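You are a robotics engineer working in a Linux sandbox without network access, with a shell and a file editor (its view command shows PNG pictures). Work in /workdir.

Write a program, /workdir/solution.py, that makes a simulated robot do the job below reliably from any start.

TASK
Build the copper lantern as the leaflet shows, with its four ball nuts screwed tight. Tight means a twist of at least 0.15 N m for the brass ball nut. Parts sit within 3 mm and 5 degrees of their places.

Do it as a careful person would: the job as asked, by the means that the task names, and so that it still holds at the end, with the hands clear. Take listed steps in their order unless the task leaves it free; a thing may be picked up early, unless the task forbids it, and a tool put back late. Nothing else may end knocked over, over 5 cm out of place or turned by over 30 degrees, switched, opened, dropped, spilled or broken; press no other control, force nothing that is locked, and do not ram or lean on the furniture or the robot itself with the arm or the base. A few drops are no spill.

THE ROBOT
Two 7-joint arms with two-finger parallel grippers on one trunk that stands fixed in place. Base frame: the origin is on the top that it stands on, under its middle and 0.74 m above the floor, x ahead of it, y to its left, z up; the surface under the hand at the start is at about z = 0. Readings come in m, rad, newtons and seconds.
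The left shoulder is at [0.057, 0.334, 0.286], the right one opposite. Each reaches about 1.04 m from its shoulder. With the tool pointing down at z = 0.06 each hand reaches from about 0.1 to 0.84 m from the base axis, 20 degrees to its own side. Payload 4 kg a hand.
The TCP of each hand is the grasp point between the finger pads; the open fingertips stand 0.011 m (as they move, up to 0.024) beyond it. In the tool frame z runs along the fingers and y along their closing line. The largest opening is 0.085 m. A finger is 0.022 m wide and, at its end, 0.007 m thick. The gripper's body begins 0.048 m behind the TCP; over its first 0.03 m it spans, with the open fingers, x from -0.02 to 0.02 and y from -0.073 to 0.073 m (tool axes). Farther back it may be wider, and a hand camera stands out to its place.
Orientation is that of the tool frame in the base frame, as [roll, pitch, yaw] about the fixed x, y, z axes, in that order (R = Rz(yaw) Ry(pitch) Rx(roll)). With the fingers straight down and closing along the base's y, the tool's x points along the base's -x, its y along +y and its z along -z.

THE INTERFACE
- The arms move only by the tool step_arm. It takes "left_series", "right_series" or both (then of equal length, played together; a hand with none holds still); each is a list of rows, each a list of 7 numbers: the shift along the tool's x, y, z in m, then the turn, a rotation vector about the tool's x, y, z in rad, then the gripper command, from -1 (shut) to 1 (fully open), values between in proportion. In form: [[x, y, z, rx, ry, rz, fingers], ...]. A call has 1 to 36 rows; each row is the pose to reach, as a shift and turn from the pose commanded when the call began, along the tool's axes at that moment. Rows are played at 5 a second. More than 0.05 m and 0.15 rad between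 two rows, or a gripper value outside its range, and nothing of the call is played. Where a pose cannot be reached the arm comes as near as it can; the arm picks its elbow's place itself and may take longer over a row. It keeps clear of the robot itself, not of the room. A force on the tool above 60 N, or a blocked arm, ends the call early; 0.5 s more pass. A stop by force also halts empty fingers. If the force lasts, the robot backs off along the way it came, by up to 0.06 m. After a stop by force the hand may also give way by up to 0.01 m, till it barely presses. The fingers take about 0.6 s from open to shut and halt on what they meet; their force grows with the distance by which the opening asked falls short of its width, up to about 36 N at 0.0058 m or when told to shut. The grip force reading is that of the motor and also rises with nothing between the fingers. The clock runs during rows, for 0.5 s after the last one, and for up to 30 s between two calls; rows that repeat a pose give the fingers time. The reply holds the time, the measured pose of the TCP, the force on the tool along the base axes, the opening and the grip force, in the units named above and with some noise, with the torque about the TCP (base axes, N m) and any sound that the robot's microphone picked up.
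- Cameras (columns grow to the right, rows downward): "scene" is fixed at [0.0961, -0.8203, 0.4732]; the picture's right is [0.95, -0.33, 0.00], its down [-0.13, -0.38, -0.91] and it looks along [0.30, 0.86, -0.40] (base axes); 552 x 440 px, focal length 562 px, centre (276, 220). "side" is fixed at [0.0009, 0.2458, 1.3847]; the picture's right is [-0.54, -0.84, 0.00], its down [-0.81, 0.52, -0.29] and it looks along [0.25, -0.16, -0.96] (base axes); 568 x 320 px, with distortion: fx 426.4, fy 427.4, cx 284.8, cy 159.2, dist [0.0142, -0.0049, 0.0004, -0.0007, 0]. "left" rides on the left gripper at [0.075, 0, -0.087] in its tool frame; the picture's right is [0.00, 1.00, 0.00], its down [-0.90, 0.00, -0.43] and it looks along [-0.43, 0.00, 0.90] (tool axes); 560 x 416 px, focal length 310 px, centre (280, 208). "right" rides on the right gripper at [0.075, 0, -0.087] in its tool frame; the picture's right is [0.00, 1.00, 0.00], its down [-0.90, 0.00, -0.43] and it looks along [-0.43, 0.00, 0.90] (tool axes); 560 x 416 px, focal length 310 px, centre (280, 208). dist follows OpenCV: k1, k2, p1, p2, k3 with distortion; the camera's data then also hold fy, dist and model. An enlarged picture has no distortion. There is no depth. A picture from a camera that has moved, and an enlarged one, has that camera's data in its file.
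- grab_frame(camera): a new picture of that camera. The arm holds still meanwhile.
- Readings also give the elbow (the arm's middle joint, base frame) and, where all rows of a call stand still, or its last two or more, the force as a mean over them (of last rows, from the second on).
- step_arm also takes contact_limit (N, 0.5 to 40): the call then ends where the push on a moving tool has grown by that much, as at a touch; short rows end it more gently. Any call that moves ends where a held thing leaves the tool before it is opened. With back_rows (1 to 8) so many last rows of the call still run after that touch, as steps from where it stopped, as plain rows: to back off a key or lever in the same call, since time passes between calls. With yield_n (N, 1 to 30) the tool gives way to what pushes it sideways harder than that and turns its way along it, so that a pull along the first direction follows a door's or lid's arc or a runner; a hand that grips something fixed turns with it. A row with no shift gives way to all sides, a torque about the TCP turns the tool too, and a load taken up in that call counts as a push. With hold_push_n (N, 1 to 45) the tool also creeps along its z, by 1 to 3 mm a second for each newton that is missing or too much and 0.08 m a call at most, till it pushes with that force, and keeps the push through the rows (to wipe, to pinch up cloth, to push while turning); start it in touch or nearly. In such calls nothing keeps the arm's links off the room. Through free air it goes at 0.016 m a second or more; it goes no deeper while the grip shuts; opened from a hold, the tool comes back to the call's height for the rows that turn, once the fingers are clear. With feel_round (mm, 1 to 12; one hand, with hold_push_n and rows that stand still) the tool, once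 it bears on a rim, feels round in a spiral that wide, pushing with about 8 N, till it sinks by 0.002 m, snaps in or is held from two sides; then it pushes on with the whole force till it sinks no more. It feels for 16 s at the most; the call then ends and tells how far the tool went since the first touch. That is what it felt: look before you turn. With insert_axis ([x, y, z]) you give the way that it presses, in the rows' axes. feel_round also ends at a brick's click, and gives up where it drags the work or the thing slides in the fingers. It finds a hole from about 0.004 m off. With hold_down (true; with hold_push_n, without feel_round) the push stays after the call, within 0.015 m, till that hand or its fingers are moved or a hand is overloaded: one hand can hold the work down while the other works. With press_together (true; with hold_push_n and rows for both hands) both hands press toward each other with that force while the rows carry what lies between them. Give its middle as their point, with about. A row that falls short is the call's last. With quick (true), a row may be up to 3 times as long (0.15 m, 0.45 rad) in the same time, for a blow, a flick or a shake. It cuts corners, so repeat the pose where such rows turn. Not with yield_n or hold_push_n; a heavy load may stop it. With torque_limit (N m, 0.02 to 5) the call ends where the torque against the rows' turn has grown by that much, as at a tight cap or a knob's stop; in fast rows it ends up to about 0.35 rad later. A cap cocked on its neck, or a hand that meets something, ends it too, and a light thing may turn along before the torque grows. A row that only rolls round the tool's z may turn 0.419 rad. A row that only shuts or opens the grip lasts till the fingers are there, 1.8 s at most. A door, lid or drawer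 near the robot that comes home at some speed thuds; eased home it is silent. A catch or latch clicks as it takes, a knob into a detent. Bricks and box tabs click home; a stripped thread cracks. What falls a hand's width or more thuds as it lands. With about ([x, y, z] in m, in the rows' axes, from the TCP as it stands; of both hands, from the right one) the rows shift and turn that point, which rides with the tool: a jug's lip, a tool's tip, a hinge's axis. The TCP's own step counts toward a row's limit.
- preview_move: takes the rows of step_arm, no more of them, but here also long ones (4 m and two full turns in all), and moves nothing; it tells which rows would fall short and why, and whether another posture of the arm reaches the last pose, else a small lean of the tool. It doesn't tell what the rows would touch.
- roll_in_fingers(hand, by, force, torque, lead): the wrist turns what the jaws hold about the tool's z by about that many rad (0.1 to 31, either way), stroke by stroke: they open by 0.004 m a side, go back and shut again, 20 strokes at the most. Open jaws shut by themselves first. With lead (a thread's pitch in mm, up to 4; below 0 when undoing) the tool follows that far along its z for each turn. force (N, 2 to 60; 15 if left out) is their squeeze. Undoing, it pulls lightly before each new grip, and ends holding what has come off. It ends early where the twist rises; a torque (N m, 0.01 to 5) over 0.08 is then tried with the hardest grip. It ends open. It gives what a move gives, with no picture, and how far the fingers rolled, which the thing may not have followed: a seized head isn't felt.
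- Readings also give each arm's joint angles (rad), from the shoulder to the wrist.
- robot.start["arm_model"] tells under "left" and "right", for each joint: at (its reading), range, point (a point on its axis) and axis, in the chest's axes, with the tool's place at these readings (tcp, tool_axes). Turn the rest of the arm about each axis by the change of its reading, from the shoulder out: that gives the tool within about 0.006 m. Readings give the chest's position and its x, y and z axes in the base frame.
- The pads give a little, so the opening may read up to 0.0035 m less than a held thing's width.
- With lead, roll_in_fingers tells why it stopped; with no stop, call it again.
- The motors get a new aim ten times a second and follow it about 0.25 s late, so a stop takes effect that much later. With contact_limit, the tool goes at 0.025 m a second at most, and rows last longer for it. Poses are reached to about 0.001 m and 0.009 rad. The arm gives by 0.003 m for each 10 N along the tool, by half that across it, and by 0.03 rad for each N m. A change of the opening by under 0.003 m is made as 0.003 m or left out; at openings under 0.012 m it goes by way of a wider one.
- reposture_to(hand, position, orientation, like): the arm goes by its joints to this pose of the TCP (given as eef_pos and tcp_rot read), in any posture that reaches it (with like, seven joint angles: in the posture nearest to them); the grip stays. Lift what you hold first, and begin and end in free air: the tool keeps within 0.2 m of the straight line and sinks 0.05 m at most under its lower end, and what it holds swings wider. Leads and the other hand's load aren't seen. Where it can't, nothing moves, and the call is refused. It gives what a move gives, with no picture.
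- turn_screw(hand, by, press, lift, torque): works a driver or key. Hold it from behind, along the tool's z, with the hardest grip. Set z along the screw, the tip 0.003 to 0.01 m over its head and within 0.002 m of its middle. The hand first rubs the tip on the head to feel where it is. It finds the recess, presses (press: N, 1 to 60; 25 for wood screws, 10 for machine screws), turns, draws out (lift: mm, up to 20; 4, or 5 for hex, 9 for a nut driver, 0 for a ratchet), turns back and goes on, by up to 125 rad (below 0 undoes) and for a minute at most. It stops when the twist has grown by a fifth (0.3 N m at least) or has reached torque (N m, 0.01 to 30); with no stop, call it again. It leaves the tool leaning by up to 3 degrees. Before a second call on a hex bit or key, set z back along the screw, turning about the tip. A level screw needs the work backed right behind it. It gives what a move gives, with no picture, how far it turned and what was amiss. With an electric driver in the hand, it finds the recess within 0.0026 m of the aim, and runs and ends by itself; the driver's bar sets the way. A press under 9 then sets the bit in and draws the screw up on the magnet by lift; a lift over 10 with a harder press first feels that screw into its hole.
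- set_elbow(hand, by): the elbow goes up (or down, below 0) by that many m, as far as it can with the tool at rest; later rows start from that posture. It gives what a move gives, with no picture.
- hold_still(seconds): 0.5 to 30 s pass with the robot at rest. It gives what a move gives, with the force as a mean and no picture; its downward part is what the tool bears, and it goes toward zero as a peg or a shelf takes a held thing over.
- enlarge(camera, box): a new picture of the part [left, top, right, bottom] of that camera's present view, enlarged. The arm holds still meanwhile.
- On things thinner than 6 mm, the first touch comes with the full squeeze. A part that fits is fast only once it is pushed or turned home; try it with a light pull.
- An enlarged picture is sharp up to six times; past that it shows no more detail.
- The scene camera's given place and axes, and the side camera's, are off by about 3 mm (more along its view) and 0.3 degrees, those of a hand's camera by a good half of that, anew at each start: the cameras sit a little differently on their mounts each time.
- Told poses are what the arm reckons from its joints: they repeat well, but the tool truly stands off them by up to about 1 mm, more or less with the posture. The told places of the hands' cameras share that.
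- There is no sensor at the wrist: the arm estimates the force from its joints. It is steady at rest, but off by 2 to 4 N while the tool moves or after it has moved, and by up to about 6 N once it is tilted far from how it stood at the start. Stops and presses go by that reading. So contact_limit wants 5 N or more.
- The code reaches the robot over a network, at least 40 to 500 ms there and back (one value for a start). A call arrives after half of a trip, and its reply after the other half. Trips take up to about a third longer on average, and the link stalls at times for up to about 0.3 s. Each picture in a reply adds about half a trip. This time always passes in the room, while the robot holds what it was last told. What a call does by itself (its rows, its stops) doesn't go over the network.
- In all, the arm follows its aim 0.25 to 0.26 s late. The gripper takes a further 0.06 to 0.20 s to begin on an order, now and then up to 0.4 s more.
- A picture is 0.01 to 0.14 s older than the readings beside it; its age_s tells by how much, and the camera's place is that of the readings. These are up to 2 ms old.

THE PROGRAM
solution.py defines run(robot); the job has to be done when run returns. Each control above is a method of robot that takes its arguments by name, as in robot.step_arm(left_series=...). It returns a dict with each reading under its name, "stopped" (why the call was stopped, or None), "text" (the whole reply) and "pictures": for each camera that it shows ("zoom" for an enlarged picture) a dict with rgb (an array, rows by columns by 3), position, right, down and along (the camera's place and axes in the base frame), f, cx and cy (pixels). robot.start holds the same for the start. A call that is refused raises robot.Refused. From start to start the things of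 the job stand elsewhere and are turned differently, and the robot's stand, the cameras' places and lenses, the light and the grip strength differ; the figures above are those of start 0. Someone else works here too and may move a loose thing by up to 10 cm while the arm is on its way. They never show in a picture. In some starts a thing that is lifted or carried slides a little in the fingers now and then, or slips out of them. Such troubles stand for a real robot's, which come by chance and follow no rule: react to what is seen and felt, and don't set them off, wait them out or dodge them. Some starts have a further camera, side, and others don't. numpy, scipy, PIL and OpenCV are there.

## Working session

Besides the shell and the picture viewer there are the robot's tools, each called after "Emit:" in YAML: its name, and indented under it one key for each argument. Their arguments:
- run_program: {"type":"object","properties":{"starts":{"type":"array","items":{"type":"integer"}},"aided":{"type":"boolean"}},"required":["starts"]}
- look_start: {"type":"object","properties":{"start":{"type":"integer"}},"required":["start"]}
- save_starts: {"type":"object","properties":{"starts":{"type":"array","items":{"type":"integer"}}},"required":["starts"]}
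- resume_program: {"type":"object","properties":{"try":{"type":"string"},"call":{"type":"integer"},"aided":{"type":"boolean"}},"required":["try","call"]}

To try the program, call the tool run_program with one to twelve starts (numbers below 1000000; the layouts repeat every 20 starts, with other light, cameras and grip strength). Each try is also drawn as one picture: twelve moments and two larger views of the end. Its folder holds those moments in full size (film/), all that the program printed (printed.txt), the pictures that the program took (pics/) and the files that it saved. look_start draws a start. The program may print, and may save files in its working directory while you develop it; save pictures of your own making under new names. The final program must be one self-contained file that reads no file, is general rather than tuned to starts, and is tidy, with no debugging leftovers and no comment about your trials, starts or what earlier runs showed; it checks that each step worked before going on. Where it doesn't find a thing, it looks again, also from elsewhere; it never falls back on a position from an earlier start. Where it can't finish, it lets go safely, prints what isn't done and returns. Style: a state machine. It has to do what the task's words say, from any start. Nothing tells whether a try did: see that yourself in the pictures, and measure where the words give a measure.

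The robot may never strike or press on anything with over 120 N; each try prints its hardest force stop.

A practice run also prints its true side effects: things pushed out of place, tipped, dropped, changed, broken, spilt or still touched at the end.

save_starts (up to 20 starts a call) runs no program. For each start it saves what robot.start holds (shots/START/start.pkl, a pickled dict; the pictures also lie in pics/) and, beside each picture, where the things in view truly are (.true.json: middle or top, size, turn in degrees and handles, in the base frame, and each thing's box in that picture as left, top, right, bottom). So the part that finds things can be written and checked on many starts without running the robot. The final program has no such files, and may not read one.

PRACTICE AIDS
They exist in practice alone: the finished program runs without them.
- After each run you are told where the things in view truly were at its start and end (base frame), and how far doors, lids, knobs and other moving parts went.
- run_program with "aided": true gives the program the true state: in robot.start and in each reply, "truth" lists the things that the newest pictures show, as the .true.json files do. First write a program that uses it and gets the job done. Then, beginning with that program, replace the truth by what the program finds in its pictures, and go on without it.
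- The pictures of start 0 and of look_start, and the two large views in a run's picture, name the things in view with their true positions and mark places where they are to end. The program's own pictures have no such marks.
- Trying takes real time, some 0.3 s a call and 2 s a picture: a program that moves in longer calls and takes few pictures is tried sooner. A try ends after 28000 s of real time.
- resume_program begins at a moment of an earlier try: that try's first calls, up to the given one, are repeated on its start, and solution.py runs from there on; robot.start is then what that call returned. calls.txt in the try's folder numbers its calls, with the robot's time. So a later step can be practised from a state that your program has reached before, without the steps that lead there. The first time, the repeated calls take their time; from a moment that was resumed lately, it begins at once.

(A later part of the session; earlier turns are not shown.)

```bash
cd /workdir; mkdir -p w; cat > w/sheet.py <<'E'
import pickle, numpy as np, cv2, sys
for grp in range(5):
    rows=[]
    for s in range(grp*4,grp*4+4):
        d=pickle.load(open(f'shots/{s}/start.pkl','rb'))
        ims=[]
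        for c in ['scene','left','right','side']:
            if c in d['pictures']:
                im=d['pictures'][c]['rgb']
                k=min(480/im.shape[1],360/im.shape[0])
                im=cv2.resize(im,None,fx=k,fy=k,interpolation=cv2.INTER_AREA)
            else: im=np.zeros((1,1,3),np.uint8)
            o=np.zeros((360,480,3),np.uint8); o[:im.shape[0],:im.shape[1]]=im
            cv2.putText(o,f'{s} {c}',(5,20),0,0.7,(255,255,0),2)
            ims.append(o)
        rows.append(np.hstack(ims))
    cv2.imwrite(f'w/sheet{grp}.png',np.vstack(rows)[...,::-1])
E
python3 w/sheet.py
python3 - <<'E'
import json,glob,pickle
for s in range(20):
    th={}
    for f in glob.glob(f'/workdir/shots/{s}/pics/*.true.json'):
        for t in json.load(open(f))['things']:
            th[(t['name'],tuple(t['centre']))]=t
    d=pickle.load(open(f'/workdir/shots/{s}/start.pkl','rb'))
    print('==',s,list(d['pictures']),d['left_eef_pos'],d['right_eef_pos'],d['chest position'], [ (c,p['f'],p['rgb'].shape) for c,p in d['pictures'].items()])
    for k,t in sorted(th.items()):
        print('  ',t['name'],t['centre'],t['size'],t['yaw'],t['tilt'],t['foot_top_z'])
E
```

```text
== 0 ['scene', 'right', 'left', 'side'] [0.4683, 0.2757, 0.3077] [0.4523, -0.0826, 0.3326] [0.0, 0.0001, 0.2857] [('scene', 561.8, (440, 552, 3)), ('right', 309.9, (416, 560, 3)), ('left', 309.9, (416, 560, 3)), ('side', 426.4, (320, 568, 3))]
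   amber pane [0.323, -0.072, 0.061] [0.084, 0.005, 0.11] 5.0 0 [0.006, 0.116]
   amber pane [0.327, -0.12, 0.061] [0.084, 0.005, 0.11] 5.0 0 [0.006, 0.116]
   amber pane [0.331, -0.167, 0.061] [0.084, 0.005, 0.11] 5.0 0 [0.006, 0.116]
   amber pane [0.335, -0.215, 0.061] [0.084, 0.005, 0.11] 5.0 0 [0.006, 0.116]
   brass ball nut [0.152, 0.288, 0.012] [0.026, 0.026, 0.023] -127.0 0 [0.0, 0.023]
   brass ball nut [0.173, 0.088, 0.012] [0.026, 0.026, 0.023] 20.0 0 [0.0, 0.023]
   brass ball nut [0.369, 0.425, 0.012] [0.026, 0.026, 0.023] -49.0 0 [0.0, 0.023]
   copper candle holder [0.145, -0.097, 0.018] [0.047, 0.047, 0.036] -161.0 0 [0.0, 0.036]
   copper post [0.315, 0.357, 0.06] [0.015, 0.015, 0.1] -74.0 0 [0.01, 0.11]
   copper post [0.329, 0.307, 0.06] [0.015, 0.015, 0.1] -74.0 0 [0.01, 0.11]
   copper post [0.344, 0.257, 0.06] [0.015, 0.015, 0.1] -74.0 0 [0.01, 0.11]
   copper post [0.359, 0.207, 0.06] [0.015, 0.015, 0.1] -74.0 0 [0.01, 0.11]
   copper pyramid roof [0.362, -0.366, 0.037] [0.078, 0.078, 0.073] -163.0 0 [0.0, 0.073]
   lantern base [0.329, 0.056, 0.073] [0.136, 0.136, 0.145] 99.0 0 [0.0, 0.145]
   walnut top frame [0.483, 0.249, 0.017] [0.132, 0.132, 0.01] -92.0 0 [0.012, 0.022]
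   white tea light [0.454, -0.17, 0.01] [0.038, 0.038, 0.019] -106.0 0 [0.0, 0.019]
== 1 ['scene', 'right', 'left', 'side'] [0.4532, 0.0774, 0.3492] [0.5156, -0.4855, 0.2659] [0.0001, 0.0001, 0.2859] [('scene', 594.5, (440, 552, 3)), ('right', 309.9, (416, 560, 3)), ('left', 309.9, (416, 560, 3)), ('side', 426.4, (320, 568, 3))]
   amber pane [0.271, -0.29, 0.061] [0.084, 0.005, 0.11] 17.0 0 [0.006, 0.116]
   amber pane [0.284, -0.336, 0.061] [0.084, 0.005, 0.11] 17.0 0 [0.006, 0.116]
   amber pane [0.298, -0.382, 0.061] [0.084, 0.005, 0.11] 17.0 0 [0.006, 0.116]
   amber pane [0.312, -0.428, 0.061] [0.084, 0.005, 0.11] 17.0 0 [0.006, 0.116]
   brass ball nut [0.14, 0.189, 0.012] [0.026, 0.026, 0.023] -176.0 0 [0.0, 0.023]
   brass ball nut [0.201, 0.216, 0.012] [0.026, 0.026, 0.023] 40.0 0 [0.0, 0.023]
   brass ball nut [0.319, -0.189, 0.012] [0.026, 0.026, 0.023] -15.0 0 [0.0, 0.023]
   copper candle holder [0.456, -0.067, 0.018] [0.047, 0.047, 0.036] -139.0 0 [0.0, 0.036]
   copper post [0.35, 0.145, 0.06] [0.015, 0.015, 0.1] -87.0 0 [0.01, 0.11]
   copper post [0.353, 0.093, 0.06] [0.015, 0.015, 0.1] -87.0 0 [0.01, 0.11]
   copper post [0.356, 0.041, 0.06] [0.015, 0.015, 0.1] -87.0 0 [0.01, 0.11]
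   copper post [0.359, -0.011, 0.06] [0.015, 0.015, 0.1] -87.0 0 [0.01, 0.11]
   copper pyramid roof [0.462, -0.422, 0.037] [0.078, 0.078, 0.073] 152.0 0 [0.0, 0.073]
   lantern base [0.155, -0.127, 0.073] [0.136, 0.136, 0.145] 122.0 0 [0.0, 0.145]
   walnut top frame [0.483, 0.074, 0.017] [0.132, 0.132, 0.01] -104.0 0 [0.012, 0.022]
   white tea light [0.386, -0.597, 0.01] [0.038, 0.038, 0.019] -180.0 0 [0.0, 0.019]
== 2 ['scene', 'right', 'left', 'side'] [0.4763, 0.4079, 0.3471] [0.3753, -0.0248, 0.2676] [-0.0001, -0.0, 0.2858] [('scene', 541.0, (440, 552, 3)), ('right', 309.9, (416, 560, 3)), ('left', 309.9, (416, 560, 3)), ('side', 292.2, (320, 568, 3))]
   amber pane [0.212, 0.001, 0.061] [0.084, 0.005, 0.11] 4.0 0 [0.006, 0.116]
   amber pane [0.216, -0.047, 0.061] [0.084, 0.005, 0.11] 4.0 0 [0.006, 0.116]
   amber pane [0.219, -0.095, 0.061] [0.084, 0.005, 0.11] 4.0 0 [0.006, 0.116]
   amber pane [0.223, -0.142, 0.061] [0.084, 0.005, 0.11] 4.0 0 [0.006, 0.116]
   brass ball nut [0.17, 0.331, 0.012] [0.026, 0.026, 0.023] 25.0 0 [0.0, 0.023]
   brass ball nut [0.297, 0.304, 0.022] [0.026, 0.026, 0.023] 110.0 0 [0.01, 0.033]
   brass ball nut [0.493, 0.416, 0.012] [0.026, 0.026, 0.023] 169.0 0 [0.0, 0.023]
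   copper candle holder [0.485, -0.175, 0.018] [0.047, 0.047, 0.036] 124.0 0 [0.0, 0.036]
   copper post [0.369, 0.236, 0.06] [0.015, 0.015, 0.1] -92.0 0 [0.01, 0.11]
   copper post [0.37, 0.288, 0.06] [0.015, 0.015, 0.1] -92.0 0 [0.01, 0.11]
   copper post [0.372, 0.34, 0.06] [0.015, 0.015, 0.1] -92.0 0 [0.01, 0.11]
   copper post [0.373, 0.392, 0.06] [0.015, 0.015, 0.1] -92.0 0 [0.01, 0.11]
   copper pyramid roof [0.486, -0.374, 0.037] [0.078, 0.078, 0.073] -120.0 0 [0.0, 0.073]
   lantern base [0.379, 0.06, 0.073] [0.136, 0.136, 0.145] -91.0 0 [0.0, 0.145]
   walnut top frame [0.476, 0.268, 0.017] [0.132, 0.132, 0.01] -89.0 0 [0.012, 0.022]
   white tea light [0.291, -0.357, 0.01] [0.038, 0.038, 0.019] 109.0 0 [0.0, 0.019]
== 3 ['scene', 'right', 'left', 'side'] [0.5418, -0.0381, 0.2995] [0.4339, -0.6143, 0.2681] [0.0, 0.0001, 0.2859] [('scene', 604.4, (440, 552, 3)), ('right', 309.9, (416, 560, 3)), ('left', 309.9, (416, 560, 3)), ('side', 326.6, (320, 568, 3))]
   amber pane [0.248, -0.354, 0.061] [0.084, 0.005, 0.11] 7.0 0 [0.006, 0.116]
   amber pane [0.253, -0.401, 0.061] [0.084, 0.005, 0.11] 7.0 0 [0.006, 0.116]
   amber pane [0.259, -0.449, 0.061] [0.084, 0.005, 0.11] 7.0 0 [0.006, 0.116]
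   amber pane [0.264, -0.496, 0.061] [0.084, 0.005, 0.11] 7.0 0 [0.006, 0.116]
   brass ball nut [0.097, -0.254, 0.012] [0.026, 0.026, 0.023] 146.0 0 [0.0, 0.023]
   brass ball nut [0.155, -0.248, 0.012] [0.026, 0.026, 0.023] -90.0 0 [0.0, 0.023]
   brass ball nut [0.202, -0.093, 0.022] [0.026, 0.026, 0.023] -89.0 0 [0.01, 0.033]
   copper candle holder [0.423, -0.663, 0.018] [0.047, 0.047, 0.036] -8.0 0 [0.0, 0.036]
   copper post [0.274, -0.1, 0.06] [0.015, 0.015, 0.1] -97.0 0 [0.01, 0.11]
   copper post [0.281, -0.049, 0.06] [0.015, 0.015, 0.1] -97.0 0 [0.01, 0.11]
   copper post [0.287, 0.003, 0.06] [0.015, 0.015, 0.1] -97.0 0 [0.01, 0.11]
   copper post [0.294, 0.055, 0.06] [0.015, 0.015, 0.1] -97.0 0 [0.01, 0.11]
   copper pyramid roof [0.428, -0.519, 0.037] [0.078, 0.078, 0.073] 157.0 0 [0.0, 0.073]
   lantern base [0.262, -0.222, 0.073] [0.136, 0.136, 0.145] -91.0 0 [0.0, 0.145]
   walnut top frame [0.41, -0.003, 0.017] [0.132, 0.132, 0.01] -96.0 0 [0.012, 0.022]
   white tea light [0.539, -0.62, 0.01] [0.038, 0.038, 0.019] -50.0 0 [0.0, 0.019]
== 4 ['scene', 'right', 'left', 'side'] [0.4768, 0.262, 0.2499] [0.4337, -0.1533, 0.2615] [0.0002, 0.0, 0.2857] [('scene', 604.4, (440, 552, 3)), ('right', 309.9, (416, 560, 3)), ('left', 309.9, (416, 560, 3)), ('side', 426.4, (320, 568, 3))]
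   amber pane [0.379, -0.226, 0.061] [0.084, 0.005, 0.11] 0.0 0 [0.006, 0.116]
   amber pane [0.379, -0.178, 0.061] [0.084, 0.005, 0.11] 0.0 0 [0.006, 0.116]
   amber pane [0.379, -0.13, 0.061] [0.084, 0.005, 0.11] 0.0 0 [0.006, 0.116]
   amber pane [0.379, -0.082, 0.061] [0.084, 0.005, 0.11] 0.0 0 [0.006, 0.116]
   brass ball nut [0.195, 0.085, 0.012] [0.026, 0.026, 0.023] -13.0 0 [0.0, 0.023]
   brass ball nut [0.248, -0.113, 0.012] [0.026, 0.026, 0.023] 167.0 0 [0.0, 0.023]
   brass ball nut [0.436, 0.379, 0.012] [0.026, 0.026, 0.023] -58.0 0 [0.0, 0.023]
   copper candle holder [0.142, -0.056, 0.018] [0.047, 0.047, 0.036] -83.0 0 [0.0, 0.036]
   copper post [0.285, 0.243, 0.06] [0.015, 0.015, 0.1] -100.0 0 [0.01, 0.11]
   copper post [0.294, 0.294, 0.06] [0.015, 0.015, 0.1] -100.0 0 [0.01, 0.11]
   copper post [0.303, 0.345, 0.06] [0.015, 0.015, 0.1] -100.0 0 [0.01, 0.11]
   copper post [0.312, 0.397, 0.06] [0.015, 0.015, 0.1] -100.0 0 [0.01, 0.11]
   copper pyramid roof [0.437, -0.352, 0.037] [0.078, 0.078, 0.073] -4.0 0 [0.0, 0.073]
   lantern base [0.345, 0.063, 0.073] [0.136, 0.136, 0.145] -95.0 0 [0.0, 0.145]
   walnut top frame [0.459, 0.243, 0.017] [0.132, 0.132, 0.01] -104.0 0 [0.012, 0.022]
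   white tea light [0.473, 0.078, 0.01] [0.038, 0.038, 0.019] -158.0 0 [0.0, 0.019]
== 5 ['scene', 'right', 'left', 'side'] [0.4439, 0.1183, 0.2863] [0.4549, -0.2964, 0.261] [-0.0, 0.0002, 0.2857] [('scene', 604.4, (440, 552, 3)), ('right', 309.9, (416, 560, 3)), ('left', 309.9, (416, 560, 3)), ('side', 426.4, (320, 568, 3))]
   amber pane [0.337, -0.363, 0.061] [0.084, 0.005, 0.11] -5.0 0 [0.006, 0.116]
   amber pane [0.342, -0.315, 0.061] [0.084, 0.005, 0.11] -5.0 0 [0.006, 0.116]
   amber pane [0.346, -0.268, 0.061] [0.084, 0.005, 0.11] -5.0 0 [0.006, 0.116]
   amber pane [0.35, -0.22, 0.061] [0.084, 0.005, 0.11] -5.0 0 [0.006, 0.116]
   brass ball nut [0.126, 0.192, 0.012] [0.026, 0.026, 0.023] 50.0 0 [0.0, 0.023]
   brass ball nut [0.46, -0.069, 0.012] [0.026, 0.026, 0.023] -117.0 0 [0.0, 0.023]
   brass ball nut [0.522, -0.014, 0.012] [0.026, 0.026, 0.023] -84.0 0 [0.0, 0.023]
   copper candle holder [0.369, -0.08, 0.018] [0.047, 0.047, 0.036] 73.0 0 [0.0, 0.036]
   copper post [0.335, 0.101, 0.06] [0.015, 0.015, 0.1] -102.0 0 [0.01, 0.11]
   copper post [0.346, 0.152, 0.06] [0.015, 0.015, 0.1] -102.0 0 [0.01, 0.11]
   copper post [0.357, 0.202, 0.06] [0.015, 0.015, 0.1] -102.0 0 [0.01, 0.11]
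   copper post [0.367, 0.253, 0.06] [0.015, 0.015, 0.1] -102.0 0 [0.01, 0.11]
   copper pyramid roof [0.481, -0.247, 0.037] [0.078, 0.078, 0.073] 170.0 0 [0.0, 0.073]
   lantern base [0.201, -0.075, 0.073] [0.136, 0.136, 0.145] -107.0 0 [0.0, 0.145]
   walnut top frame [0.483, 0.12, 0.017] [0.132, 0.132, 0.01] -92.0 0 [0.012, 0.022]
   white tea light [0.505, -0.457, 0.01] [0.038, 0.038, 0.019] -78.0 0 [0.0, 0.019]
== 6 ['scene', 'right', 'left', 'side'] [0.4524, 0.0842, 0.3092] [0.4302, -0.4016, 0.3358] [-0.0001, -0.0002, 0.2857] [('scene', 491.8, (440, 552, 3)), ('right', 309.9, (416, 560, 3)), ('left', 309.9, (416, 560, 3)), ('side', 251.0, (320, 568, 3))]
   amber pane [0.289, -0.208, 0.061] [0.084, 0.005, 0.11] 1.0 0 [0.006, 0.116]
   amber pane [0.29, -0.304, 0.061] [0.084, 0.005, 0.11] 1.0 0 [0.006, 0.116]
   amber pane [0.29, -0.256, 0.061] [0.084, 0.005, 0.11] 1.0 0 [0.006, 0.116]
   amber pane [0.291, -0.351, 0.061] [0.084, 0.005, 0.11] 1.0 0 [0.006, 0.116]
   brass ball nut [0.124, -0.125, 0.012] [0.026, 0.026, 0.023] 114.0 0 [0.0, 0.023]
   brass ball nut [0.288, 0.276, 0.012] [0.026, 0.026, 0.023] -98.0 0 [0.0, 0.023]
   brass ball nut [0.422, -0.055, 0.012] [0.026, 0.026, 0.023] 145.0 0 [0.0, 0.023]
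   copper candle holder [0.154, -0.244, 0.018] [0.047, 0.047, 0.036] -122.0 0 [0.0, 0.036]
   copper post [0.21, 0.208, 0.06] [0.015, 0.015, 0.1] -83.0 0 [0.01, 0.11]
   copper post [0.216, 0.156, 0.06] [0.015, 0.015, 0.1] -83.0 0 [0.01, 0.11]
   copper post [0.223, 0.105, 0.06] [0.015, 0.015, 0.1] -83.0 0 [0.01, 0.11]
   copper post [0.229, 0.053, 0.06] [0.015, 0.015, 0.1] -83.0 0 [0.01, 0.11]
   copper pyramid roof [0.43, -0.208, 0.037] [0.078, 0.078, 0.073] -116.0 0 [0.0, 0.073]
   lantern base [0.28, -0.084, 0.073] [0.136, 0.136, 0.145] -89.0 0 [0.0, 0.145]
   walnut top frame [0.402, 0.126, 0.017] [0.132, 0.132, 0.01] -92.0 0 [0.012, 0.022]
   white tea light [0.293, -0.529, 0.01] [0.038, 0.038, 0.019] -88.0 0 [0.0, 0.019]
== 7 ['scene', 'right', 'left', 'side'] [0.4933, 0.3047, 0.2651] [0.5105, -0.1848, 0.2508] [0.0, -0.0, 0.286] [('scene', 538.7, (440, 552, 3)), ('right', 309.9, (416, 560, 3)), ('left', 309.9, (416, 560, 3)), ('side', 414.7, (320, 568, 3))]
   amber pane [0.324, -0.27, 0.061] [0.084, 0.005, 0.11] -11.0 0 [0.006, 0.116]
   amber pane [0.333, -0.223, 0.061] [0.084, 0.005, 0.11] -11.0 0 [0.006, 0.116]
   amber pane [0.342, -0.176, 0.061] [0.084, 0.005, 0.11] -11.0 0 [0.006, 0.116]
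   amber pane [0.351, -0.129, 0.061] [0.084, 0.005, 0.11] -11.0 0 [0.006, 0.116]
   brass ball nut [0.076, 0.069, 0.012] [0.026, 0.026, 0.023] -118.0 0 [0.0, 0.023]
   brass ball nut [0.241, 0.169, 0.022] [0.026, 0.026, 0.023] 63.0 0 [0.01, 0.033]
   brass ball nut [0.426, 0.304, 0.012] [0.026, 0.026, 0.023] -79.0 0 [0.0, 0.023]
   copper candle holder [0.456, -0.021, 0.018] [0.047, 0.047, 0.036] -113.0 0 [0.0, 0.036]
   copper post [0.307, 0.16, 0.06] [0.015, 0.015, 0.1] -93.0 0 [0.01, 0.11]
   copper post [0.31, 0.212, 0.06] [0.015, 0.015, 0.1] -93.0 0 [0.01, 0.11]
   copper post [0.313, 0.264, 0.06] [0.015, 0.015, 0.1] -93.0 0 [0.01, 0.11]
   copper post [0.316, 0.316, 0.06] [0.015, 0.015, 0.1] -93.0 0 [0.01, 0.11]
   copper pyramid roof [0.525, -0.342, 0.037] [0.078, 0.078, 0.073] 64.0 0 [0.0, 0.073]
   lantern base [0.234, 0.025, 0.073] [0.136, 0.136, 0.145] 153.0 0 [0.0, 0.145]
   walnut top frame [0.435, 0.178, 0.017] [0.132, 0.132, 0.01] -79.0 0 [0.012, 0.022]
   white tea light [0.218, -0.126, 0.01] [0.038, 0.038, 0.019] -138.0 0 [0.0, 0.019]
== 8 ['scene', 'right', 'left', 'side'] [0.4831, 0.249, 0.256] [0.4854, -0.2446, 0.2724] [0.0, -0.0, 0.2857] [('scene', 482.0, (440, 552, 3)), ('right', 309.9, (416, 560, 3)), ('left', 309.9, (416, 560, 3)), ('side', 343.0, (320, 568, 3))]
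   amber pane [0.329, -0.222, 0.061] [0.084, 0.005, 0.11] 2.0 0 [0.006, 0.116]
   amber pane [0.331, -0.269, 0.061] [0.084, 0.005, 0.11] 2.0 0 [0.006, 0.116]
   amber pane [0.333, -0.317, 0.061] [0.084, 0.005, 0.11] 2.0 0 [0.006, 0.116]
   amber pane [0.335, -0.365, 0.061] [0.084, 0.005, 0.11] 2.0 0 [0.006, 0.116]
   brass ball nut [0.223, 0.267, 0.022] [0.026, 0.026, 0.023] 62.0 0 [0.01, 0.033]
   brass ball nut [0.257, 0.372, 0.012] [0.026, 0.026, 0.023] -160.0 0 [0.0, 0.023]
   brass ball nut [0.291, 0.076, 0.012] [0.026, 0.026, 0.023] 155.0 0 [0.0, 0.023]
   copper candle holder [0.47, -0.137, 0.018] [0.047, 0.047, 0.036] 72.0 0 [0.0, 0.036]
   copper post [0.291, 0.304, 0.06] [0.015, 0.015, 0.1] -88.0 0 [0.01, 0.11]
   copper post [0.293, 0.252, 0.06] [0.015, 0.015, 0.1] -88.0 0 [0.01, 0.11]
   copper post [0.294, 0.2, 0.06] [0.015, 0.015, 0.1] -88.0 0 [0.01, 0.11]
   copper post [0.296, 0.148, 0.06] [0.015, 0.015, 0.1] -88.0 0 [0.01, 0.11]
   copper pyramid roof [0.492, -0.298, 0.037] [0.078, 0.078, 0.073] 119.0 0 [0.0, 0.073]
   lantern base [0.3, -0.071, 0.073] [0.136, 0.136, 0.145] -68.0 0 [0.0, 0.145]
   walnut top frame [0.471, 0.215, 0.017] [0.132, 0.132, 0.01] -73.0 0 [0.012, 0.022]
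   white tea light [0.359, -0.462, 0.01] [0.038, 0.038, 0.019] 170.0 0 [0.0, 0.019]
== 9 ['scene', 'right', 'left', 'side'] [0.4399, 0.1338, 0.313] [0.4723, -0.2679, 0.2523] [0.0001, 0.0001, 0.2858] [('scene', 604.4, (440, 552, 3)), ('right', 309.9, (416, 560, 3)), ('left', 309.9, (416, 560, 3)), ('side', 426.4, (320, 568, 3))]
   amber pane [0.339, -0.173, 0.061] [0.084, 0.005, 0.11] 9.0 0 [0.006, 0.116]
   amber pane [0.347, -0.22, 0.061] [0.084, 0.005, 0.11] 9.0 0 [0.006, 0.116]
   amber pane [0.355, -0.267, 0.061] [0.084, 0.005, 0.11] 9.0 0 [0.006, 0.116]
   amber pane [0.362, -0.314, 0.061] [0.084, 0.005, 0.11] 9.0 0 [0.006, 0.116]
   brass ball nut [0.106, 0.172, 0.012] [0.026, 0.026, 0.023] 20.0 0 [0.0, 0.023]
   brass ball nut [0.21, 0.079, 0.012] [0.026, 0.026, 0.023] 65.0 0 [0.0, 0.023]
   brass ball nut [0.211, -0.026, 0.012] [0.026, 0.026, 0.023] 30.0 0 [0.0, 0.023]
   copper candle holder [0.497, 0.015, 0.018] [0.047, 0.047, 0.036] 28.0 0 [0.0, 0.036]
   copper post [0.352, 0.117, 0.06] [0.015, 0.015, 0.1] -90.0 0 [0.01, 0.11]
   copper post [0.352, 0.169, 0.06] [0.015, 0.015, 0.1] -90.0 0 [0.01, 0.11]
   copper post [0.352, 0.221, 0.06] [0.015, 0.015, 0.1] -90.0 0 [0.01, 0.11]
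< truncated lines 166-176 >
... nut [0.087, 0.227, 0.012] [0.026, 0.026, 0.023] 56.0 0 [0.0, 0.023]
   brass ball nut [0.116, 0.146, 0.012] [0.026, 0.026, 0.023] -62.0 0 [0.0, 0.023]
   brass ball nut [0.397, 0.347, 0.012] [0.026, 0.026, 0.023] -91.0 0 [0.0, 0.023]
   copper candle holder [0.511, -0.265, 0.018] [0.047, 0.047, 0.036] 1.0 0 [0.0, 0.036]
   copper post [0.305, 0.114, 0.06] [0.015, 0.015, 0.1] -91.0 0 [0.01, 0.11]
   copper post [0.306, 0.166, 0.06] [0.015, 0.015, 0.1] -91.0 0 [0.01, 0.11]
   copper post [0.306, 0.218, 0.06] [0.015, 0.015, 0.1] -91.0 0 [0.01, 0.11]
   copper post [0.307, 0.27, 0.06] [0.015, 0.015, 0.1] -91.0 0 [0.01, 0.11]
   copper pyramid roof [0.43, 0.009, 0.037] [0.078, 0.078, 0.073] -150.0 0 [0.0, 0.073]
   lantern base [0.275, -0.012, 0.073] [0.136, 0.136, 0.145] 167.0 0 [0.0, 0.145]
   walnut top frame [0.421, 0.225, 0.017] [0.132, 0.132, 0.01] -87.0 0 [0.012, 0.022]
   white tea light [0.405, -0.107, 0.01] [0.038, 0.038, 0.019] -109.0 0 [0.0, 0.019]
== 11 ['scene', 'right', 'left', 'side'] [0.4821, 0.3896, 0.2814] [0.4482, -0.103, 0.2729] [0.0001, -0.0, 0.2859] [('scene', 498.3, (440, 552, 3)), ('right', 309.9, (416, 560, 3)), ('left', 309.9, (416, 560, 3)), ('side', 363.3, (320, 568, 3))]
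   amber pane [0.462, -0.153, 0.061] [0.084, 0.005, 0.11] -3.0 0 [0.006, 0.116]
   amber pane [0.464, -0.106, 0.061] [0.084, 0.005, 0.11] -3.0 0 [0.006, 0.116]
   amber pane [0.467, -0.058, 0.061] [0.084, 0.005, 0.11] -3.0 0 [0.006, 0.116]
   amber pane [0.469, -0.01, 0.061] [0.084, 0.005, 0.11] -3.0 0 [0.006, 0.116]
   brass ball nut [0.19, 0.461, 0.012] [0.026, 0.026, 0.023] -153.0 0 [0.0, 0.023]
   brass ball nut [0.38, 0.125, 0.012] [0.026, 0.026, 0.023] -5.0 0 [0.0, 0.023]
   brass ball nut [0.589, 0.338, 0.012] [0.026, 0.026, 0.023] 17.0 0 [0.0, 0.023]
   copper candle holder [0.274, -0.139, 0.018] [0.047, 0.047, 0.036] -112.0 0 [0.0, 0.036]
   copper post [0.339, 0.242, 0.06] [0.015, 0.015, 0.1] -94.0 0 [0.01, 0.11]
   copper post [0.343, 0.294, 0.06] [0.015, 0.015, 0.1] -94.0 0 [0.01, 0.11]
   copper post [0.347, 0.346, 0.06] [0.015, 0.015, 0.1] -94.0 0 [0.01, 0.11]
   copper post [0.351, 0.398, 0.06] [0.015, 0.015, 0.1] -94.0 0 [0.01, 0.11]
   copper pyramid roof [0.448, -0.347, 0.037] [0.078, 0.078, 0.073] -102.0 0 [0.0, 0.073]
   lantern base [0.197, 0.046, 0.073] [0.136, 0.136, 0.145] 128.0 0 [0.0, 0.145]
   walnut top frame [0.471, 0.267, 0.017] [0.132, 0.132, 0.01] -93.0 0 [0.012, 0.022]
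   white tea light [0.318, -0.247, 0.01] [0.038, 0.038, 0.019] 103.0 0 [0.0, 0.019]
== 12 ['scene', 'right', 'left', 'side'] [0.4574, 0.0463, 0.2498] [0.4453, -0.4651, 0.3376] [0.0001, 0.0002, 0.2859] [('scene', 528.9, (440, 552, 3)), ('right', 309.9, (416, 560, 3)), ('left', 309.9, (416, 560, 3)), ('side', 364.3, (320, 568, 3))]
   amber pane [0.333, -0.272, 0.061] [0.084, 0.005, 0.11] 4.0 0 [0.006, 0.116]
   amber pane [0.336, -0.319, 0.061] [0.084, 0.005, 0.11] 4.0 0 [0.006, 0.116]
   amber pane [0.339, -0.367, 0.061] [0.084, 0.005, 0.11] 4.0 0 [0.006, 0.116]
   amber pane [0.342, -0.415, 0.061] [0.084, 0.005, 0.11] 4.0 0 [0.006, 0.116]
   brass ball nut [0.172, -0.125, 0.012] [0.026, 0.026, 0.023] 150.0 0 [0.0, 0.023]
   brass ball nut [0.19, 0.066, 0.012] [0.026, 0.026, 0.023] -121.0 0 [0.0, 0.023]
   brass ball nut [0.232, -0.227, 0.012] [0.026, 0.026, 0.023] 158.0 0 [0.0, 0.023]
   copper candle holder [0.276, -0.534, 0.018] [0.047, 0.047, 0.036] -95.0 0 [0.0, 0.036]
   copper post [0.352, 0.017, 0.06] [0.015, 0.015, 0.1] -90.0 0 [0.01, 0.11]
   copper post [0.352, 0.069, 0.06] [0.015, 0.015, 0.1] -90.0 0 [0.01, 0.11]
   copper post [0.352, 0.121, 0.06] [0.015, 0.015, 0.1] -90.0 0 [0.01, 0.11]
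   copper post [0.352, 0.173, 0.06] [0.015, 0.015, 0.1] -90.0 0 [0.01, 0.11]
   copper pyramid roof [0.482, -0.336, 0.037] [0.078, 0.078, 0.073] -82.0 0 [0.0, 0.073]
   lantern base [0.382, -0.125, 0.073] [0.136, 0.136, 0.145] -39.0 0 [0.0, 0.145]
   walnut top frame [0.469, 0.062, 0.017] [0.132, 0.132, 0.01] -82.0 0 [0.012, 0.022]
   white tea light [0.154, -0.225, 0.01] [0.038, 0.038, 0.019] 69.0 0 [0.0, 0.019]
== 13 ['scene', 'right', 'left', 'side'] [0.4329, 0.1557, 0.2926] [0.4273, -0.1686, 0.3251] [-0.0001, 0.0, 0.2859] [('scene', 556.8, (440, 552, 3)), ('right', 309.9, (416, 560, 3)), ('left', 309.9, (416, 560, 3)), ('side', 422.0, (320, 568, 3))]
   amber pane [0.332, -0.225, 0.061] [0.084, 0.005, 0.11] -21.0 0 [0.006, 0.116]
   amber pane [0.349, -0.18, 0.061] [0.084, 0.005, 0.11] -21.0 0 [0.006, 0.116]
   amber pane [0.366, -0.135, 0.061] [0.084, 0.005, 0.11] -21.0 0 [0.006, 0.116]
   amber pane [0.383, -0.09, 0.061] [0.084, 0.005, 0.11] -21.0 0 [0.006, 0.116]
   brass ball nut [0.089, -0.043, 0.012] [0.026, 0.026, 0.023] -70.0 0 [0.0, 0.023]
   brass ball nut [0.122, 0.266, 0.012] [0.026, 0.026, 0.023] 129.0 0 [0.0, 0.023]
   brass ball nut [0.426, 0.42, 0.012] [0.026, 0.026, 0.023] -138.0 0 [0.0, 0.023]
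   copper candle holder [0.124, -0.182, 0.018] [0.047, 0.047, 0.036] 101.0 0 [0.0, 0.036]
   copper post [0.296, 0.17, 0.06] [0.015, 0.015, 0.1] -93.0 0 [0.01, 0.11]
   copper post [0.299, 0.222, 0.06] [0.015, 0.015, 0.1] -93.0 0 [0.01, 0.11]
   copper post [0.302, 0.274, 0.06] [0.015, 0.015, 0.1] -93.0 0 [0.01, 0.11]
   copper post [0.305, 0.326, 0.06] [0.015, 0.015, 0.1] -93.0 0 [0.01, 0.11]
   copper pyramid roof [0.559, -0.322, 0.037] [0.078, 0.078, 0.073] 29.0 0 [0.0, 0.073]
   lantern base [0.354, 0.052, 0.073] [0.136, 0.136, 0.145] -178.0 0 [0.0, 0.145]
   walnut top frame [0.447, 0.213, 0.017] [0.132, 0.132, 0.01] -88.0 0 [0.012, 0.022]
   white tea light [0.294, -0.391, 0.01] [0.038, 0.038, 0.019] 128.0 0 [0.0, 0.019]
== 14 ['scene', 'right', 'left', 'side'] [0.3762, -0.0133, 0.2548] [0.4337, -0.5372, 0.2539] [0.0001, -0.0, 0.2857] [('scene', 549.9, (440, 552, 3)), ('right', 309.9, (416, 560, 3)), ('left', 309.9, (416, 560, 3)), ('side', 388.7, (320, 568, 3))]
   amber pane [0.232, -0.296, 0.061] [0.084, 0.005, 0.11] 2.0 0 [0.006, 0.116]
   amber pane [0.233, -0.344, 0.061] [0.084, 0.005, 0.11] 2.0 0 [0.006, 0.116]
   amber pane [0.235, -0.392, 0.061] [0.084, 0.005, 0.11] 2.0 0 [0.006, 0.116]
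   amber pane [0.237, -0.44, 0.061] [0.084, 0.005, 0.11] 2.0 0 [0.006, 0.116]
   brass ball nut [0.123, 0.16, 0.012] [0.026, 0.026, 0.023] 22.0 0 [0.0, 0.023]
   brass ball nut [0.203, 0.019, 0.022] [0.026, 0.026, 0.023] 35.0 0 [0.01, 0.033]
   brass ball nut [0.353, -0.103, 0.012] [0.026, 0.026, 0.023] -168.0 0 [0.0, 0.023]
   copper candle holder [0.014, -0.209, 0.018] [0.047, 0.047, 0.036] -90.0 0 [0.0, 0.036]
   copper post [0.248, 0.012, 0.06] [0.015, 0.015, 0.1] -93.0 0 [0.01, 0.11]
   copper post [0.251, 0.064, 0.06] [0.015, 0.015, 0.1] -93.0 0 [0.01, 0.11]
   copper post [0.253, 0.115, 0.06] [0.015, 0.015, 0.1] -93.0 0 [0.01, 0.11]
   copper post [0.256, 0.167, 0.06] [0.015, 0.015, 0.1] -93.0 0 [0.01, 0.11]
   copper pyramid roof [0.351, -0.252, 0.037] [0.078, 0.078, 0.073] 176.0 0 [0.0, 0.073]
   lantern base [0.195, -0.168, 0.073] [0.136, 0.136, 0.145] -78.0 0 [0.0, 0.145]
   walnut top frame [0.363, 0.055, 0.017] [0.132, 0.132, 0.01] -91.0 0 [0.012, 0.022]
   white tea light [0.099, -0.456, 0.01] [0.038, 0.038, 0.019] 131.0 0 [0.0, 0.019]
== 15 ['scene', 'right', 'left', 'side'] [0.4777, 0.2598, 0.2875] [0.4437, -0.1205, 0.2491] [0.0, 0.0001, 0.2859] [('scene', 584.6, (440, 552, 3)), ('right', 309.9, (416, 560, 3)), ('left', 309.9, (416, 560, 3)), ('side', 408.9, (320, 568, 3))]
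   amber pane [0.296, -0.242, 0.061] [0.084, 0.005, 0.11] 11.0 0 [0.006, 0.116]
   amber pane [0.305, -0.289, 0.061] [0.084, 0.005, 0.11] 11.0 0 [0.006, 0.116]
   amber pane [0.314, -0.336, 0.061] [0.084, 0.005, 0.11] 11.0 0 [0.006, 0.116]
   amber pane [0.323, -0.383, 0.061] [0.084, 0.005, 0.11] 11.0 0 [0.006, 0.116]
   brass ball nut [0.13, 0.105, 0.012] [0.026, 0.026, 0.023] -70.0 0 [0.0, 0.023]
   brass ball nut [0.186, 0.26, 0.012] [0.026, 0.026, 0.023] -40.0 0 [0.0, 0.023]
   brass ball nut [0.417, 0.299, 0.012] [0.026, 0.026, 0.023] 45.0 0 [0.0, 0.023]
   copper candle holder [0.503, -0.256, 0.018] [0.047, 0.047, 0.036] 54.0 0 [0.0, 0.036]
   copper post [0.352, 0.117, 0.06] [0.015, 0.015, 0.1] -90.0 0 [0.01, 0.11]
   copper post [0.352, 0.169, 0.06] [0.015, 0.015, 0.1] -90.0 0 [0.01, 0.11]
   copper post [0.352, 0.221, 0.06] [0.015, 0.015, 0.1] -90.0 0 [0.01, 0.11]
   copper post [0.352, 0.273, 0.06] [0.015, 0.015, 0.1] -90.0 0 [0.01, 0.11]
   copper pyramid roof [0.492, -0.141, 0.037] [0.078, 0.078, 0.073] 171.0 0 [0.0, 0.073]
   lantern base [0.243, -0.079, 0.073] [0.136, 0.136, 0.145] -87.0 0 [0.0, 0.145]
   walnut top frame [0.494, 0.137, 0.017] [0.132, 0.132, 0.01] -96.0 0 [0.012, 0.022]
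   white tea light [0.593, -0.332, 0.01] [0.038, 0.038, 0.019] 161.0 0 [0.0, 0.019]
== 16 ['scene', 'right', 'left', 'side'] [0.4273, 0.1696, 0.2955] [0.4279, -0.1691, 0.3191] [0.0, 0.0, 0.2858] [('scene', 602.5, (440, 552, 3)), ('right', 309.9, (416, 560, 3)), ('left', 309.9, (416, 560, 3)), ('side', 368.1, (320, 568, 3))]
   amber pane [0.281, -0.208, 0.061] [0.084, 0.005, 0.11] 15.0 0 [0.006, 0.116]
   amber pane [0.293, -0.255, 0.061] [0.084, 0.005, 0.11] 15.0 0 [0.006, 0.116]
   amber pane [0.305, -0.301, 0.061] [0.084, 0.005, 0.11] 15.0 0 [0.006, 0.116]
   amber pane [0.317, -0.347, 0.061] [0.084, 0.005, 0.11] 15.0 0 [0.006, 0.116]
   brass ball nut [0.277, 0.16, 0.022] [0.026, 0.026, 0.023] 75.0 0 [0.01, 0.033]
   brass ball nut [0.507, -0.054, 0.012] [0.026, 0.026, 0.023] -113.0 0 [0.0, 0.023]
   brass ball nut [0.527, 0.261, 0.012] [0.026, 0.026, 0.023] 49.0 0 [0.0, 0.023]
   copper candle holder [0.535, -0.38, 0.018] [0.047, 0.047, 0.036] -153.0 0 [0.0, 0.036]
   copper post [0.337, 0.283, 0.06] [0.015, 0.015, 0.1] -88.0 0 [0.01, 0.11]
   copper post [0.339, 0.231, 0.06] [0.015, 0.015, 0.1] -88.0 0 [0.01, 0.11]
   copper post [0.34, 0.179, 0.06] [0.015, 0.015, 0.1] -88.0 0 [0.01, 0.11]
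   copper post [0.342, 0.127, 0.06] [0.015, 0.015, 0.1] -88.0 0 [0.01, 0.11]
   copper pyramid roof [0.495, -0.215, 0.037] [0.078, 0.078, 0.073] 48.0 0 [0.0, 0.073]
   lantern base [0.335, -0.028, 0.073] [0.136, 0.136, 0.145] 133.0 0 [0.0, 0.145]
   walnut top frame [0.468, 0.157, 0.017] [0.132, 0.132, 0.01] -87.0 0 [0.012, 0.022]
   white tea light [0.33, -0.433, 0.01] [0.038, 0.038, 0.019] -90.0 0 [0.0, 0.019]
== 17 ['scene', 'right', 'left', 'side'] [0.4407, 0.1313, 0.2892] [0.4739, -0.2656, 0.3475] [0.0, -0.0001, 0.2858] [('scene', 604.4, (440, 552, 3)), ('right', 309.9, (416, 560, 3)), ('left', 309.9, (416, 560, 3)), ('side', 394.4, (320, 568, 3))]
   amber pane [0.292, -0.214, 0.061] [0.084, 0.005, 0.11] 8.0 0 [0.006, 0.116]
   amber pane [0.298, -0.262, 0.061] [0.084, 0.005, 0.11] 8.0 0 [0.006, 0.116]
   amber pane [0.305, -0.309, 0.061] [0.084, 0.005, 0.11] 8.0 0 [0.006, 0.116]
   amber pane [0.311, -0.357, 0.061] [0.084, 0.005, 0.11] 8.0 0 [0.006, 0.116]
   brass ball nut [0.373, 0.183, 0.012] [0.026, 0.026, 0.023] 140.0 0 [0.0, 0.023]
   brass ball nut [0.463, 0.308, 0.012] [0.026, 0.026, 0.023] 169.0 0 [0.0, 0.023]
   brass ball nut [0.475, -0.05, 0.012] [0.026, 0.026, 0.023] -77.0 0 [0.0, 0.023]
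   copper candle holder [0.511, -0.362, 0.018] [0.047, 0.047, 0.036] -76.0 0 [0.0, 0.036]
   copper post [0.25, 0.122, 0.06] [0.015, 0.015, 0.1] -93.0 0 [0.01, 0.11]
   copper post [0.252, 0.173, 0.06] [0.015, 0.015, 0.1] -93.0 0 [0.01, 0.11]
   copper post [0.255, 0.225, 0.06] [0.015, 0.015, 0.1] -93.0 0 [0.01, 0.11]
   copper post [0.257, 0.277, 0.06] [0.015, 0.015, 0.1] -93.0 0 [0.01, 0.11]
   copper pyramid roof [0.501, -0.182, 0.037] [0.078, 0.078, 0.073] 21.0 0 [0.0, 0.073]
   lantern base [0.286, -0.023, 0.073] [0.136, 0.136, 0.145] -34.0 0 [0.0, 0.145]
   walnut top frame [0.484, 0.173, 0.017] [0.132, 0.132, 0.01] -87.0 0 [0.012, 0.022]
   white tea light [0.424, -0.379, 0.01] [0.038, 0.038, 0.019] -95.0 0 [0.0, 0.019]
== 18 ['scene', 'right', 'left', 'side'] [0.4229, 0.1807, 0.3406] [0.4336, -0.152, 0.3516] [-0.0001, 0.0, 0.2857] [('scene', 604.4, (440, 552, 3)), ('right', 309.9, (416, 560, 3)), ('left', 309.9, (416, 560, 3)), ('side', 366.8, (320, 568, 3))]
   amber pane [0.342, -0.247, 0.061] [0.084, 0.005, 0.11] 20.0 0 [0.006, 0.116]
   amber pane [0.358, -0.292, 0.061] [0.084, 0.005, 0.11] 20.0 0 [0.006, 0.116]
   amber pane [0.375, -0.337, 0.061] [0.084, 0.005, 0.11] 20.0 0 [0.006, 0.116]
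   amber pane [0.391, -0.382, 0.061] [0.084, 0.005, 0.11] 20.0 0 [0.006, 0.116]
   brass ball nut [0.1, 0.156, 0.012] [0.026, 0.026, 0.023] -26.0 0 [0.0, 0.023]
   brass ball nut [0.134, 0.051, 0.012] [0.026, 0.026, 0.023] -6.0 0 [0.0, 0.023]
   brass ball nut [0.237, 0.339, 0.012] [0.026, 0.026, 0.023] 156.0 0 [0.0, 0.023]
   copper candle holder [0.48, -0.148, 0.018] [0.047, 0.047, 0.036] -179.0 0 [0.0, 0.036]
   copper post [0.352, 0.117, 0.06] [0.015, 0.015, 0.1] -90.0 0 [0.01, 0.11]
   copper post [0.352, 0.169, 0.06] [0.015, 0.015, 0.1] -90.0 0 [0.01, 0.11]
   copper post [0.352, 0.221, 0.06] [0.015, 0.015, 0.1] -90.0 0 [0.01, 0.11]
   copper post [0.352, 0.273, 0.06] [0.015, 0.015, 0.1] -90.0 0 [0.01, 0.11]
   copper pyramid roof [0.196, -0.149, 0.037] [0.078, 0.078, 0.073] -102.0 0 [0.0, 0.073]
   lantern base [0.398, -0.018, 0.073] [0.136, 0.136, 0.145] 170.0 0 [0.0, 0.145]
   walnut top frame [0.47, 0.159, 0.017] [0.132, 0.132, 0.01] -96.0 0 [0.012, 0.022]
   white tea light [0.578, -0.368, 0.01] [0.038, 0.038, 0.019] -148.0 0 [0.0, 0.019]
== 19 ['scene', 'right', 'left', 'side'] [0.4721, 0.2693, 0.2944] [0.4404, -0.1301, 0.2488] [0.0, -0.0001, 0.2857] [('scene', 604.4, (440, 552, 3)), ('right', 309.9, (416, 560, 3)), ('left', 309.9, (416, 560, 3)), ('side', 426.4, (320, 568, 3))]
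   amber pane [0.209, -0.183, 0.061] [0.084, 0.005, 0.11] -27.0 0 [0.006, 0.116]
   amber pane [0.231, -0.141, 0.061] [0.084, 0.005, 0.11] -27.0 0 [0.006, 0.116]
   amber pane [0.253, -0.098, 0.061] [0.084, 0.005, 0.11] -27.0 0 [0.006, 0.116]
   amber pane [0.275, -0.056, 0.061] [0.084, 0.005, 0.11] -27.0 0 [0.006, 0.116]
   brass ball nut [0.149, 0.225, 0.012] [0.026, 0.026, 0.023] 72.0 0 [0.0, 0.023]
   brass ball nut [0.43, 0.438, 0.012] [0.026, 0.026, 0.023] -13.0 0 [0.0, 0.023]
   brass ball nut [0.433, 0.039, 0.012] [0.026, 0.026, 0.023] -165.0 0 [0.0, 0.023]
   copper candle holder [0.461, -0.187, 0.018] [0.047, 0.047, 0.036] 80.0 0 [0.0, 0.036]
   copper post [0.349, 0.209, 0.06] [0.015, 0.015, 0.1] -92.0 0 [0.01, 0.11]
   copper post [0.351, 0.261, 0.06] [0.015, 0.015, 0.1] -92.0 0 [0.01, 0.11]
   copper post [0.353, 0.313, 0.06] [0.015, 0.015, 0.1] -92.0 0 [0.01, 0.11]
   copper post [0.356, 0.365, 0.06] [0.015, 0.015, 0.1] -92.0 0 [0.01, 0.11]
   copper pyramid roof [0.513, -0.308, 0.037] [0.078, 0.078, 0.073] 102.0 0 [0.0, 0.073]
   lantern base [0.325, 0.094, 0.073] [0.136, 0.136, 0.145] -90.0 0 [0.0, 0.145]
   walnut top frame [0.466, 0.247, 0.017] [0.132, 0.132, 0.01] -89.0 0 [0.012, 0.022]
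   white tea light [0.217, -0.276, 0.01] [0.038, 0.038, 0.019] 179.0 0 [0.0, 0.019]
```

View /workdir/w/sheet0.png

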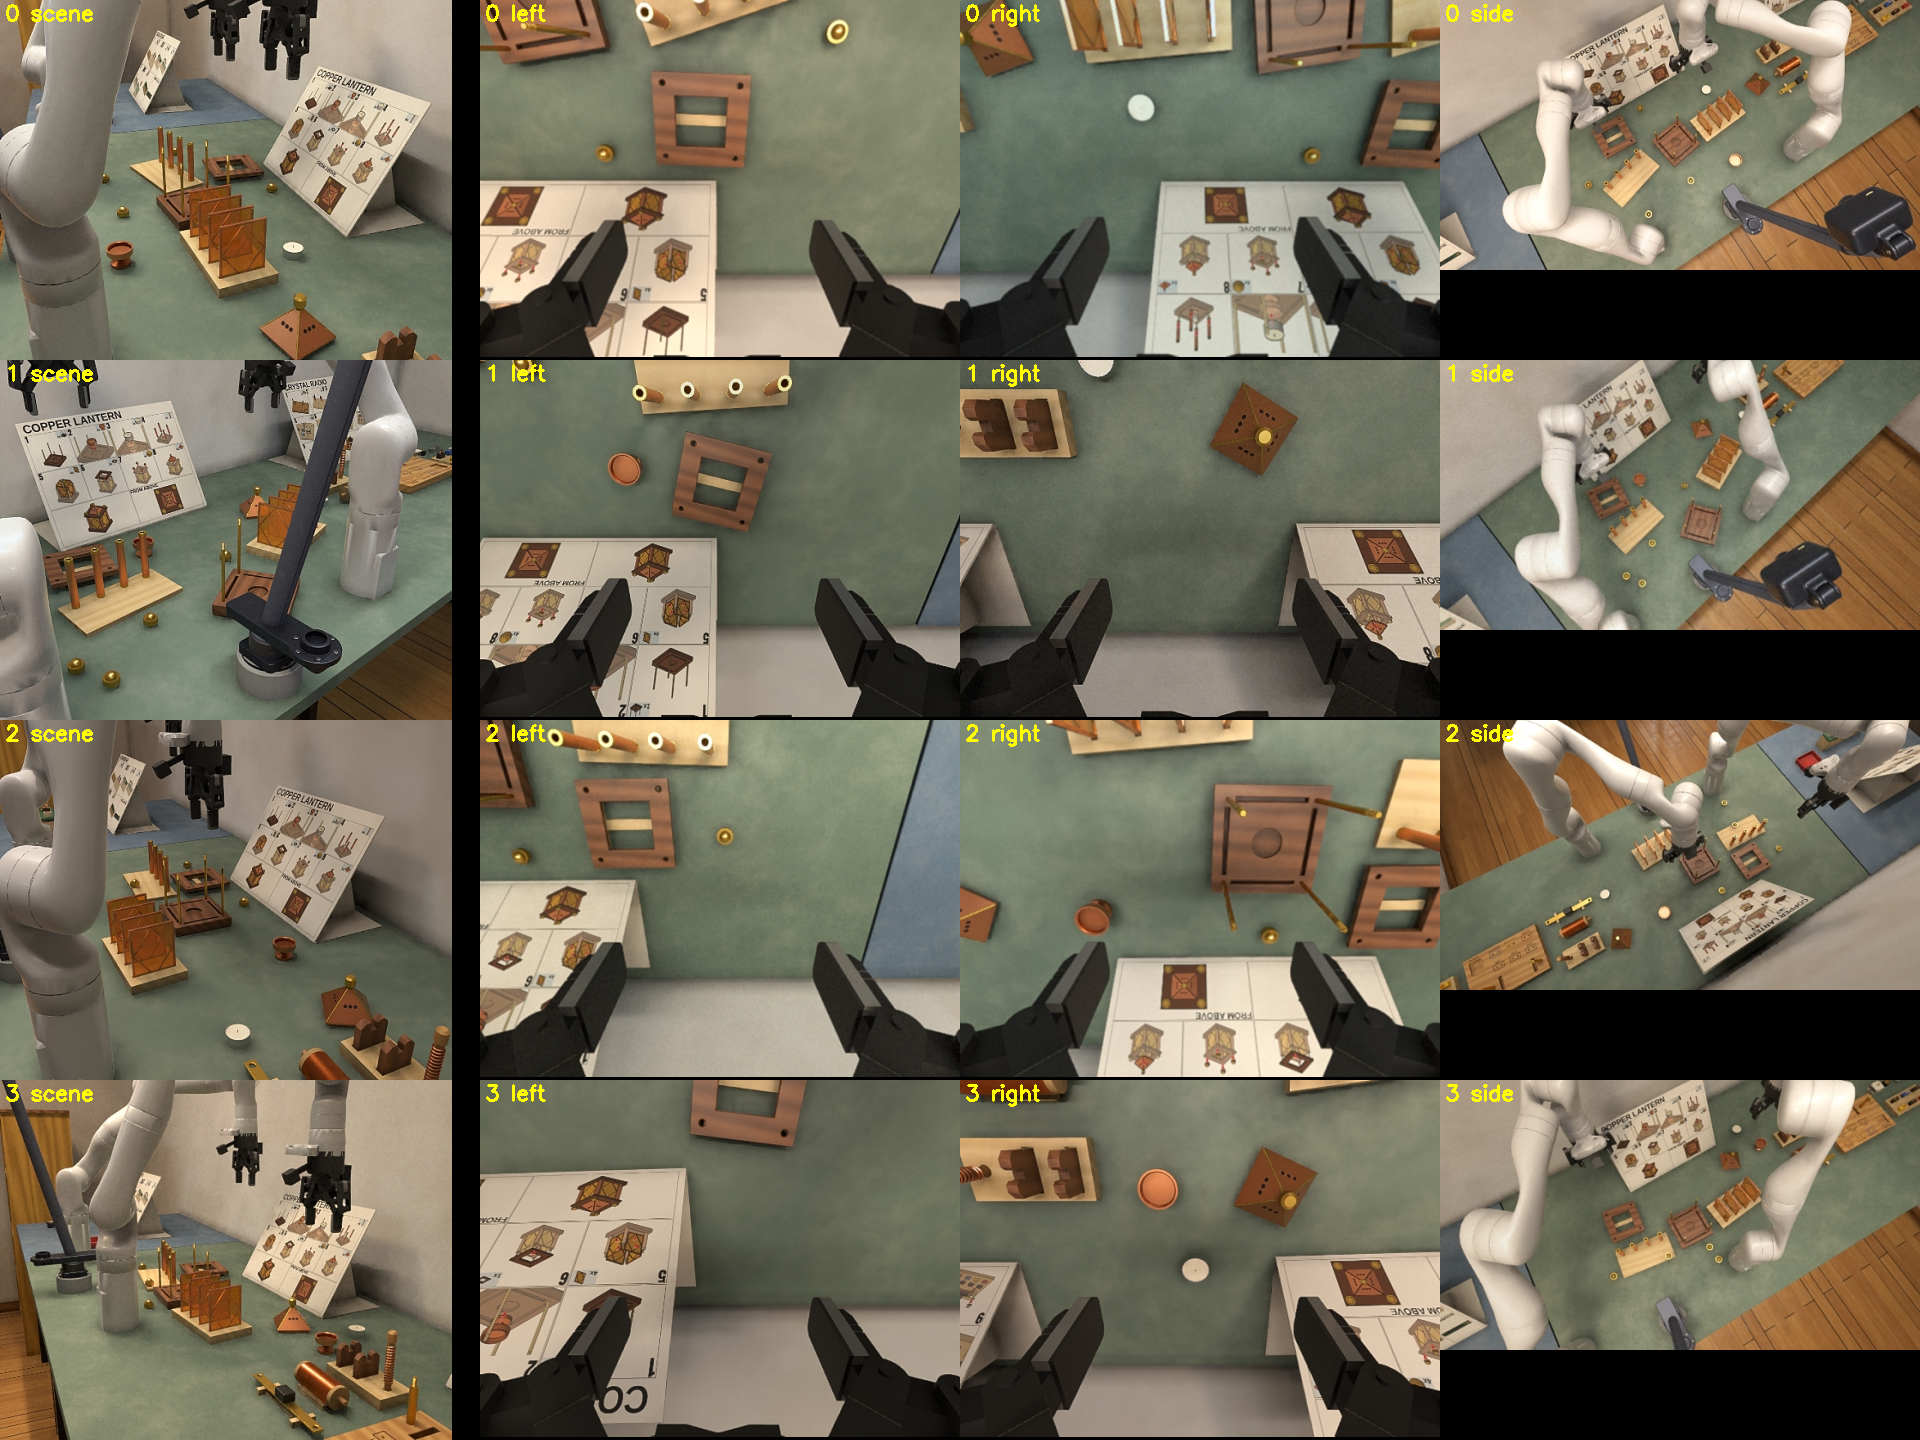

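```bash
cd /workdir; cat > solution.py <<'E'
import numpy as np, cv2, time
def run(robot):
    print([m for m in dir(robot) if not m.startswith('_')])
    for i,box in enumerate([[10,45,260,245],[20,70,110,140],[90,60,180,130],[140,55,230,125],[30,110,120,180],[120,100,230,170],[50,150,140,220],[150,140,240,210]]):
        t=time.time()
        r=robot.enlarge(camera='scene',box=box)
        p=r['pictures']['zoom']
        print(time.time()-t, list(r.keys()), r['text'], {k:(v if k!='rgb' else v.shape) for k,v in p.items()})
E
```

```text
(no output)
```

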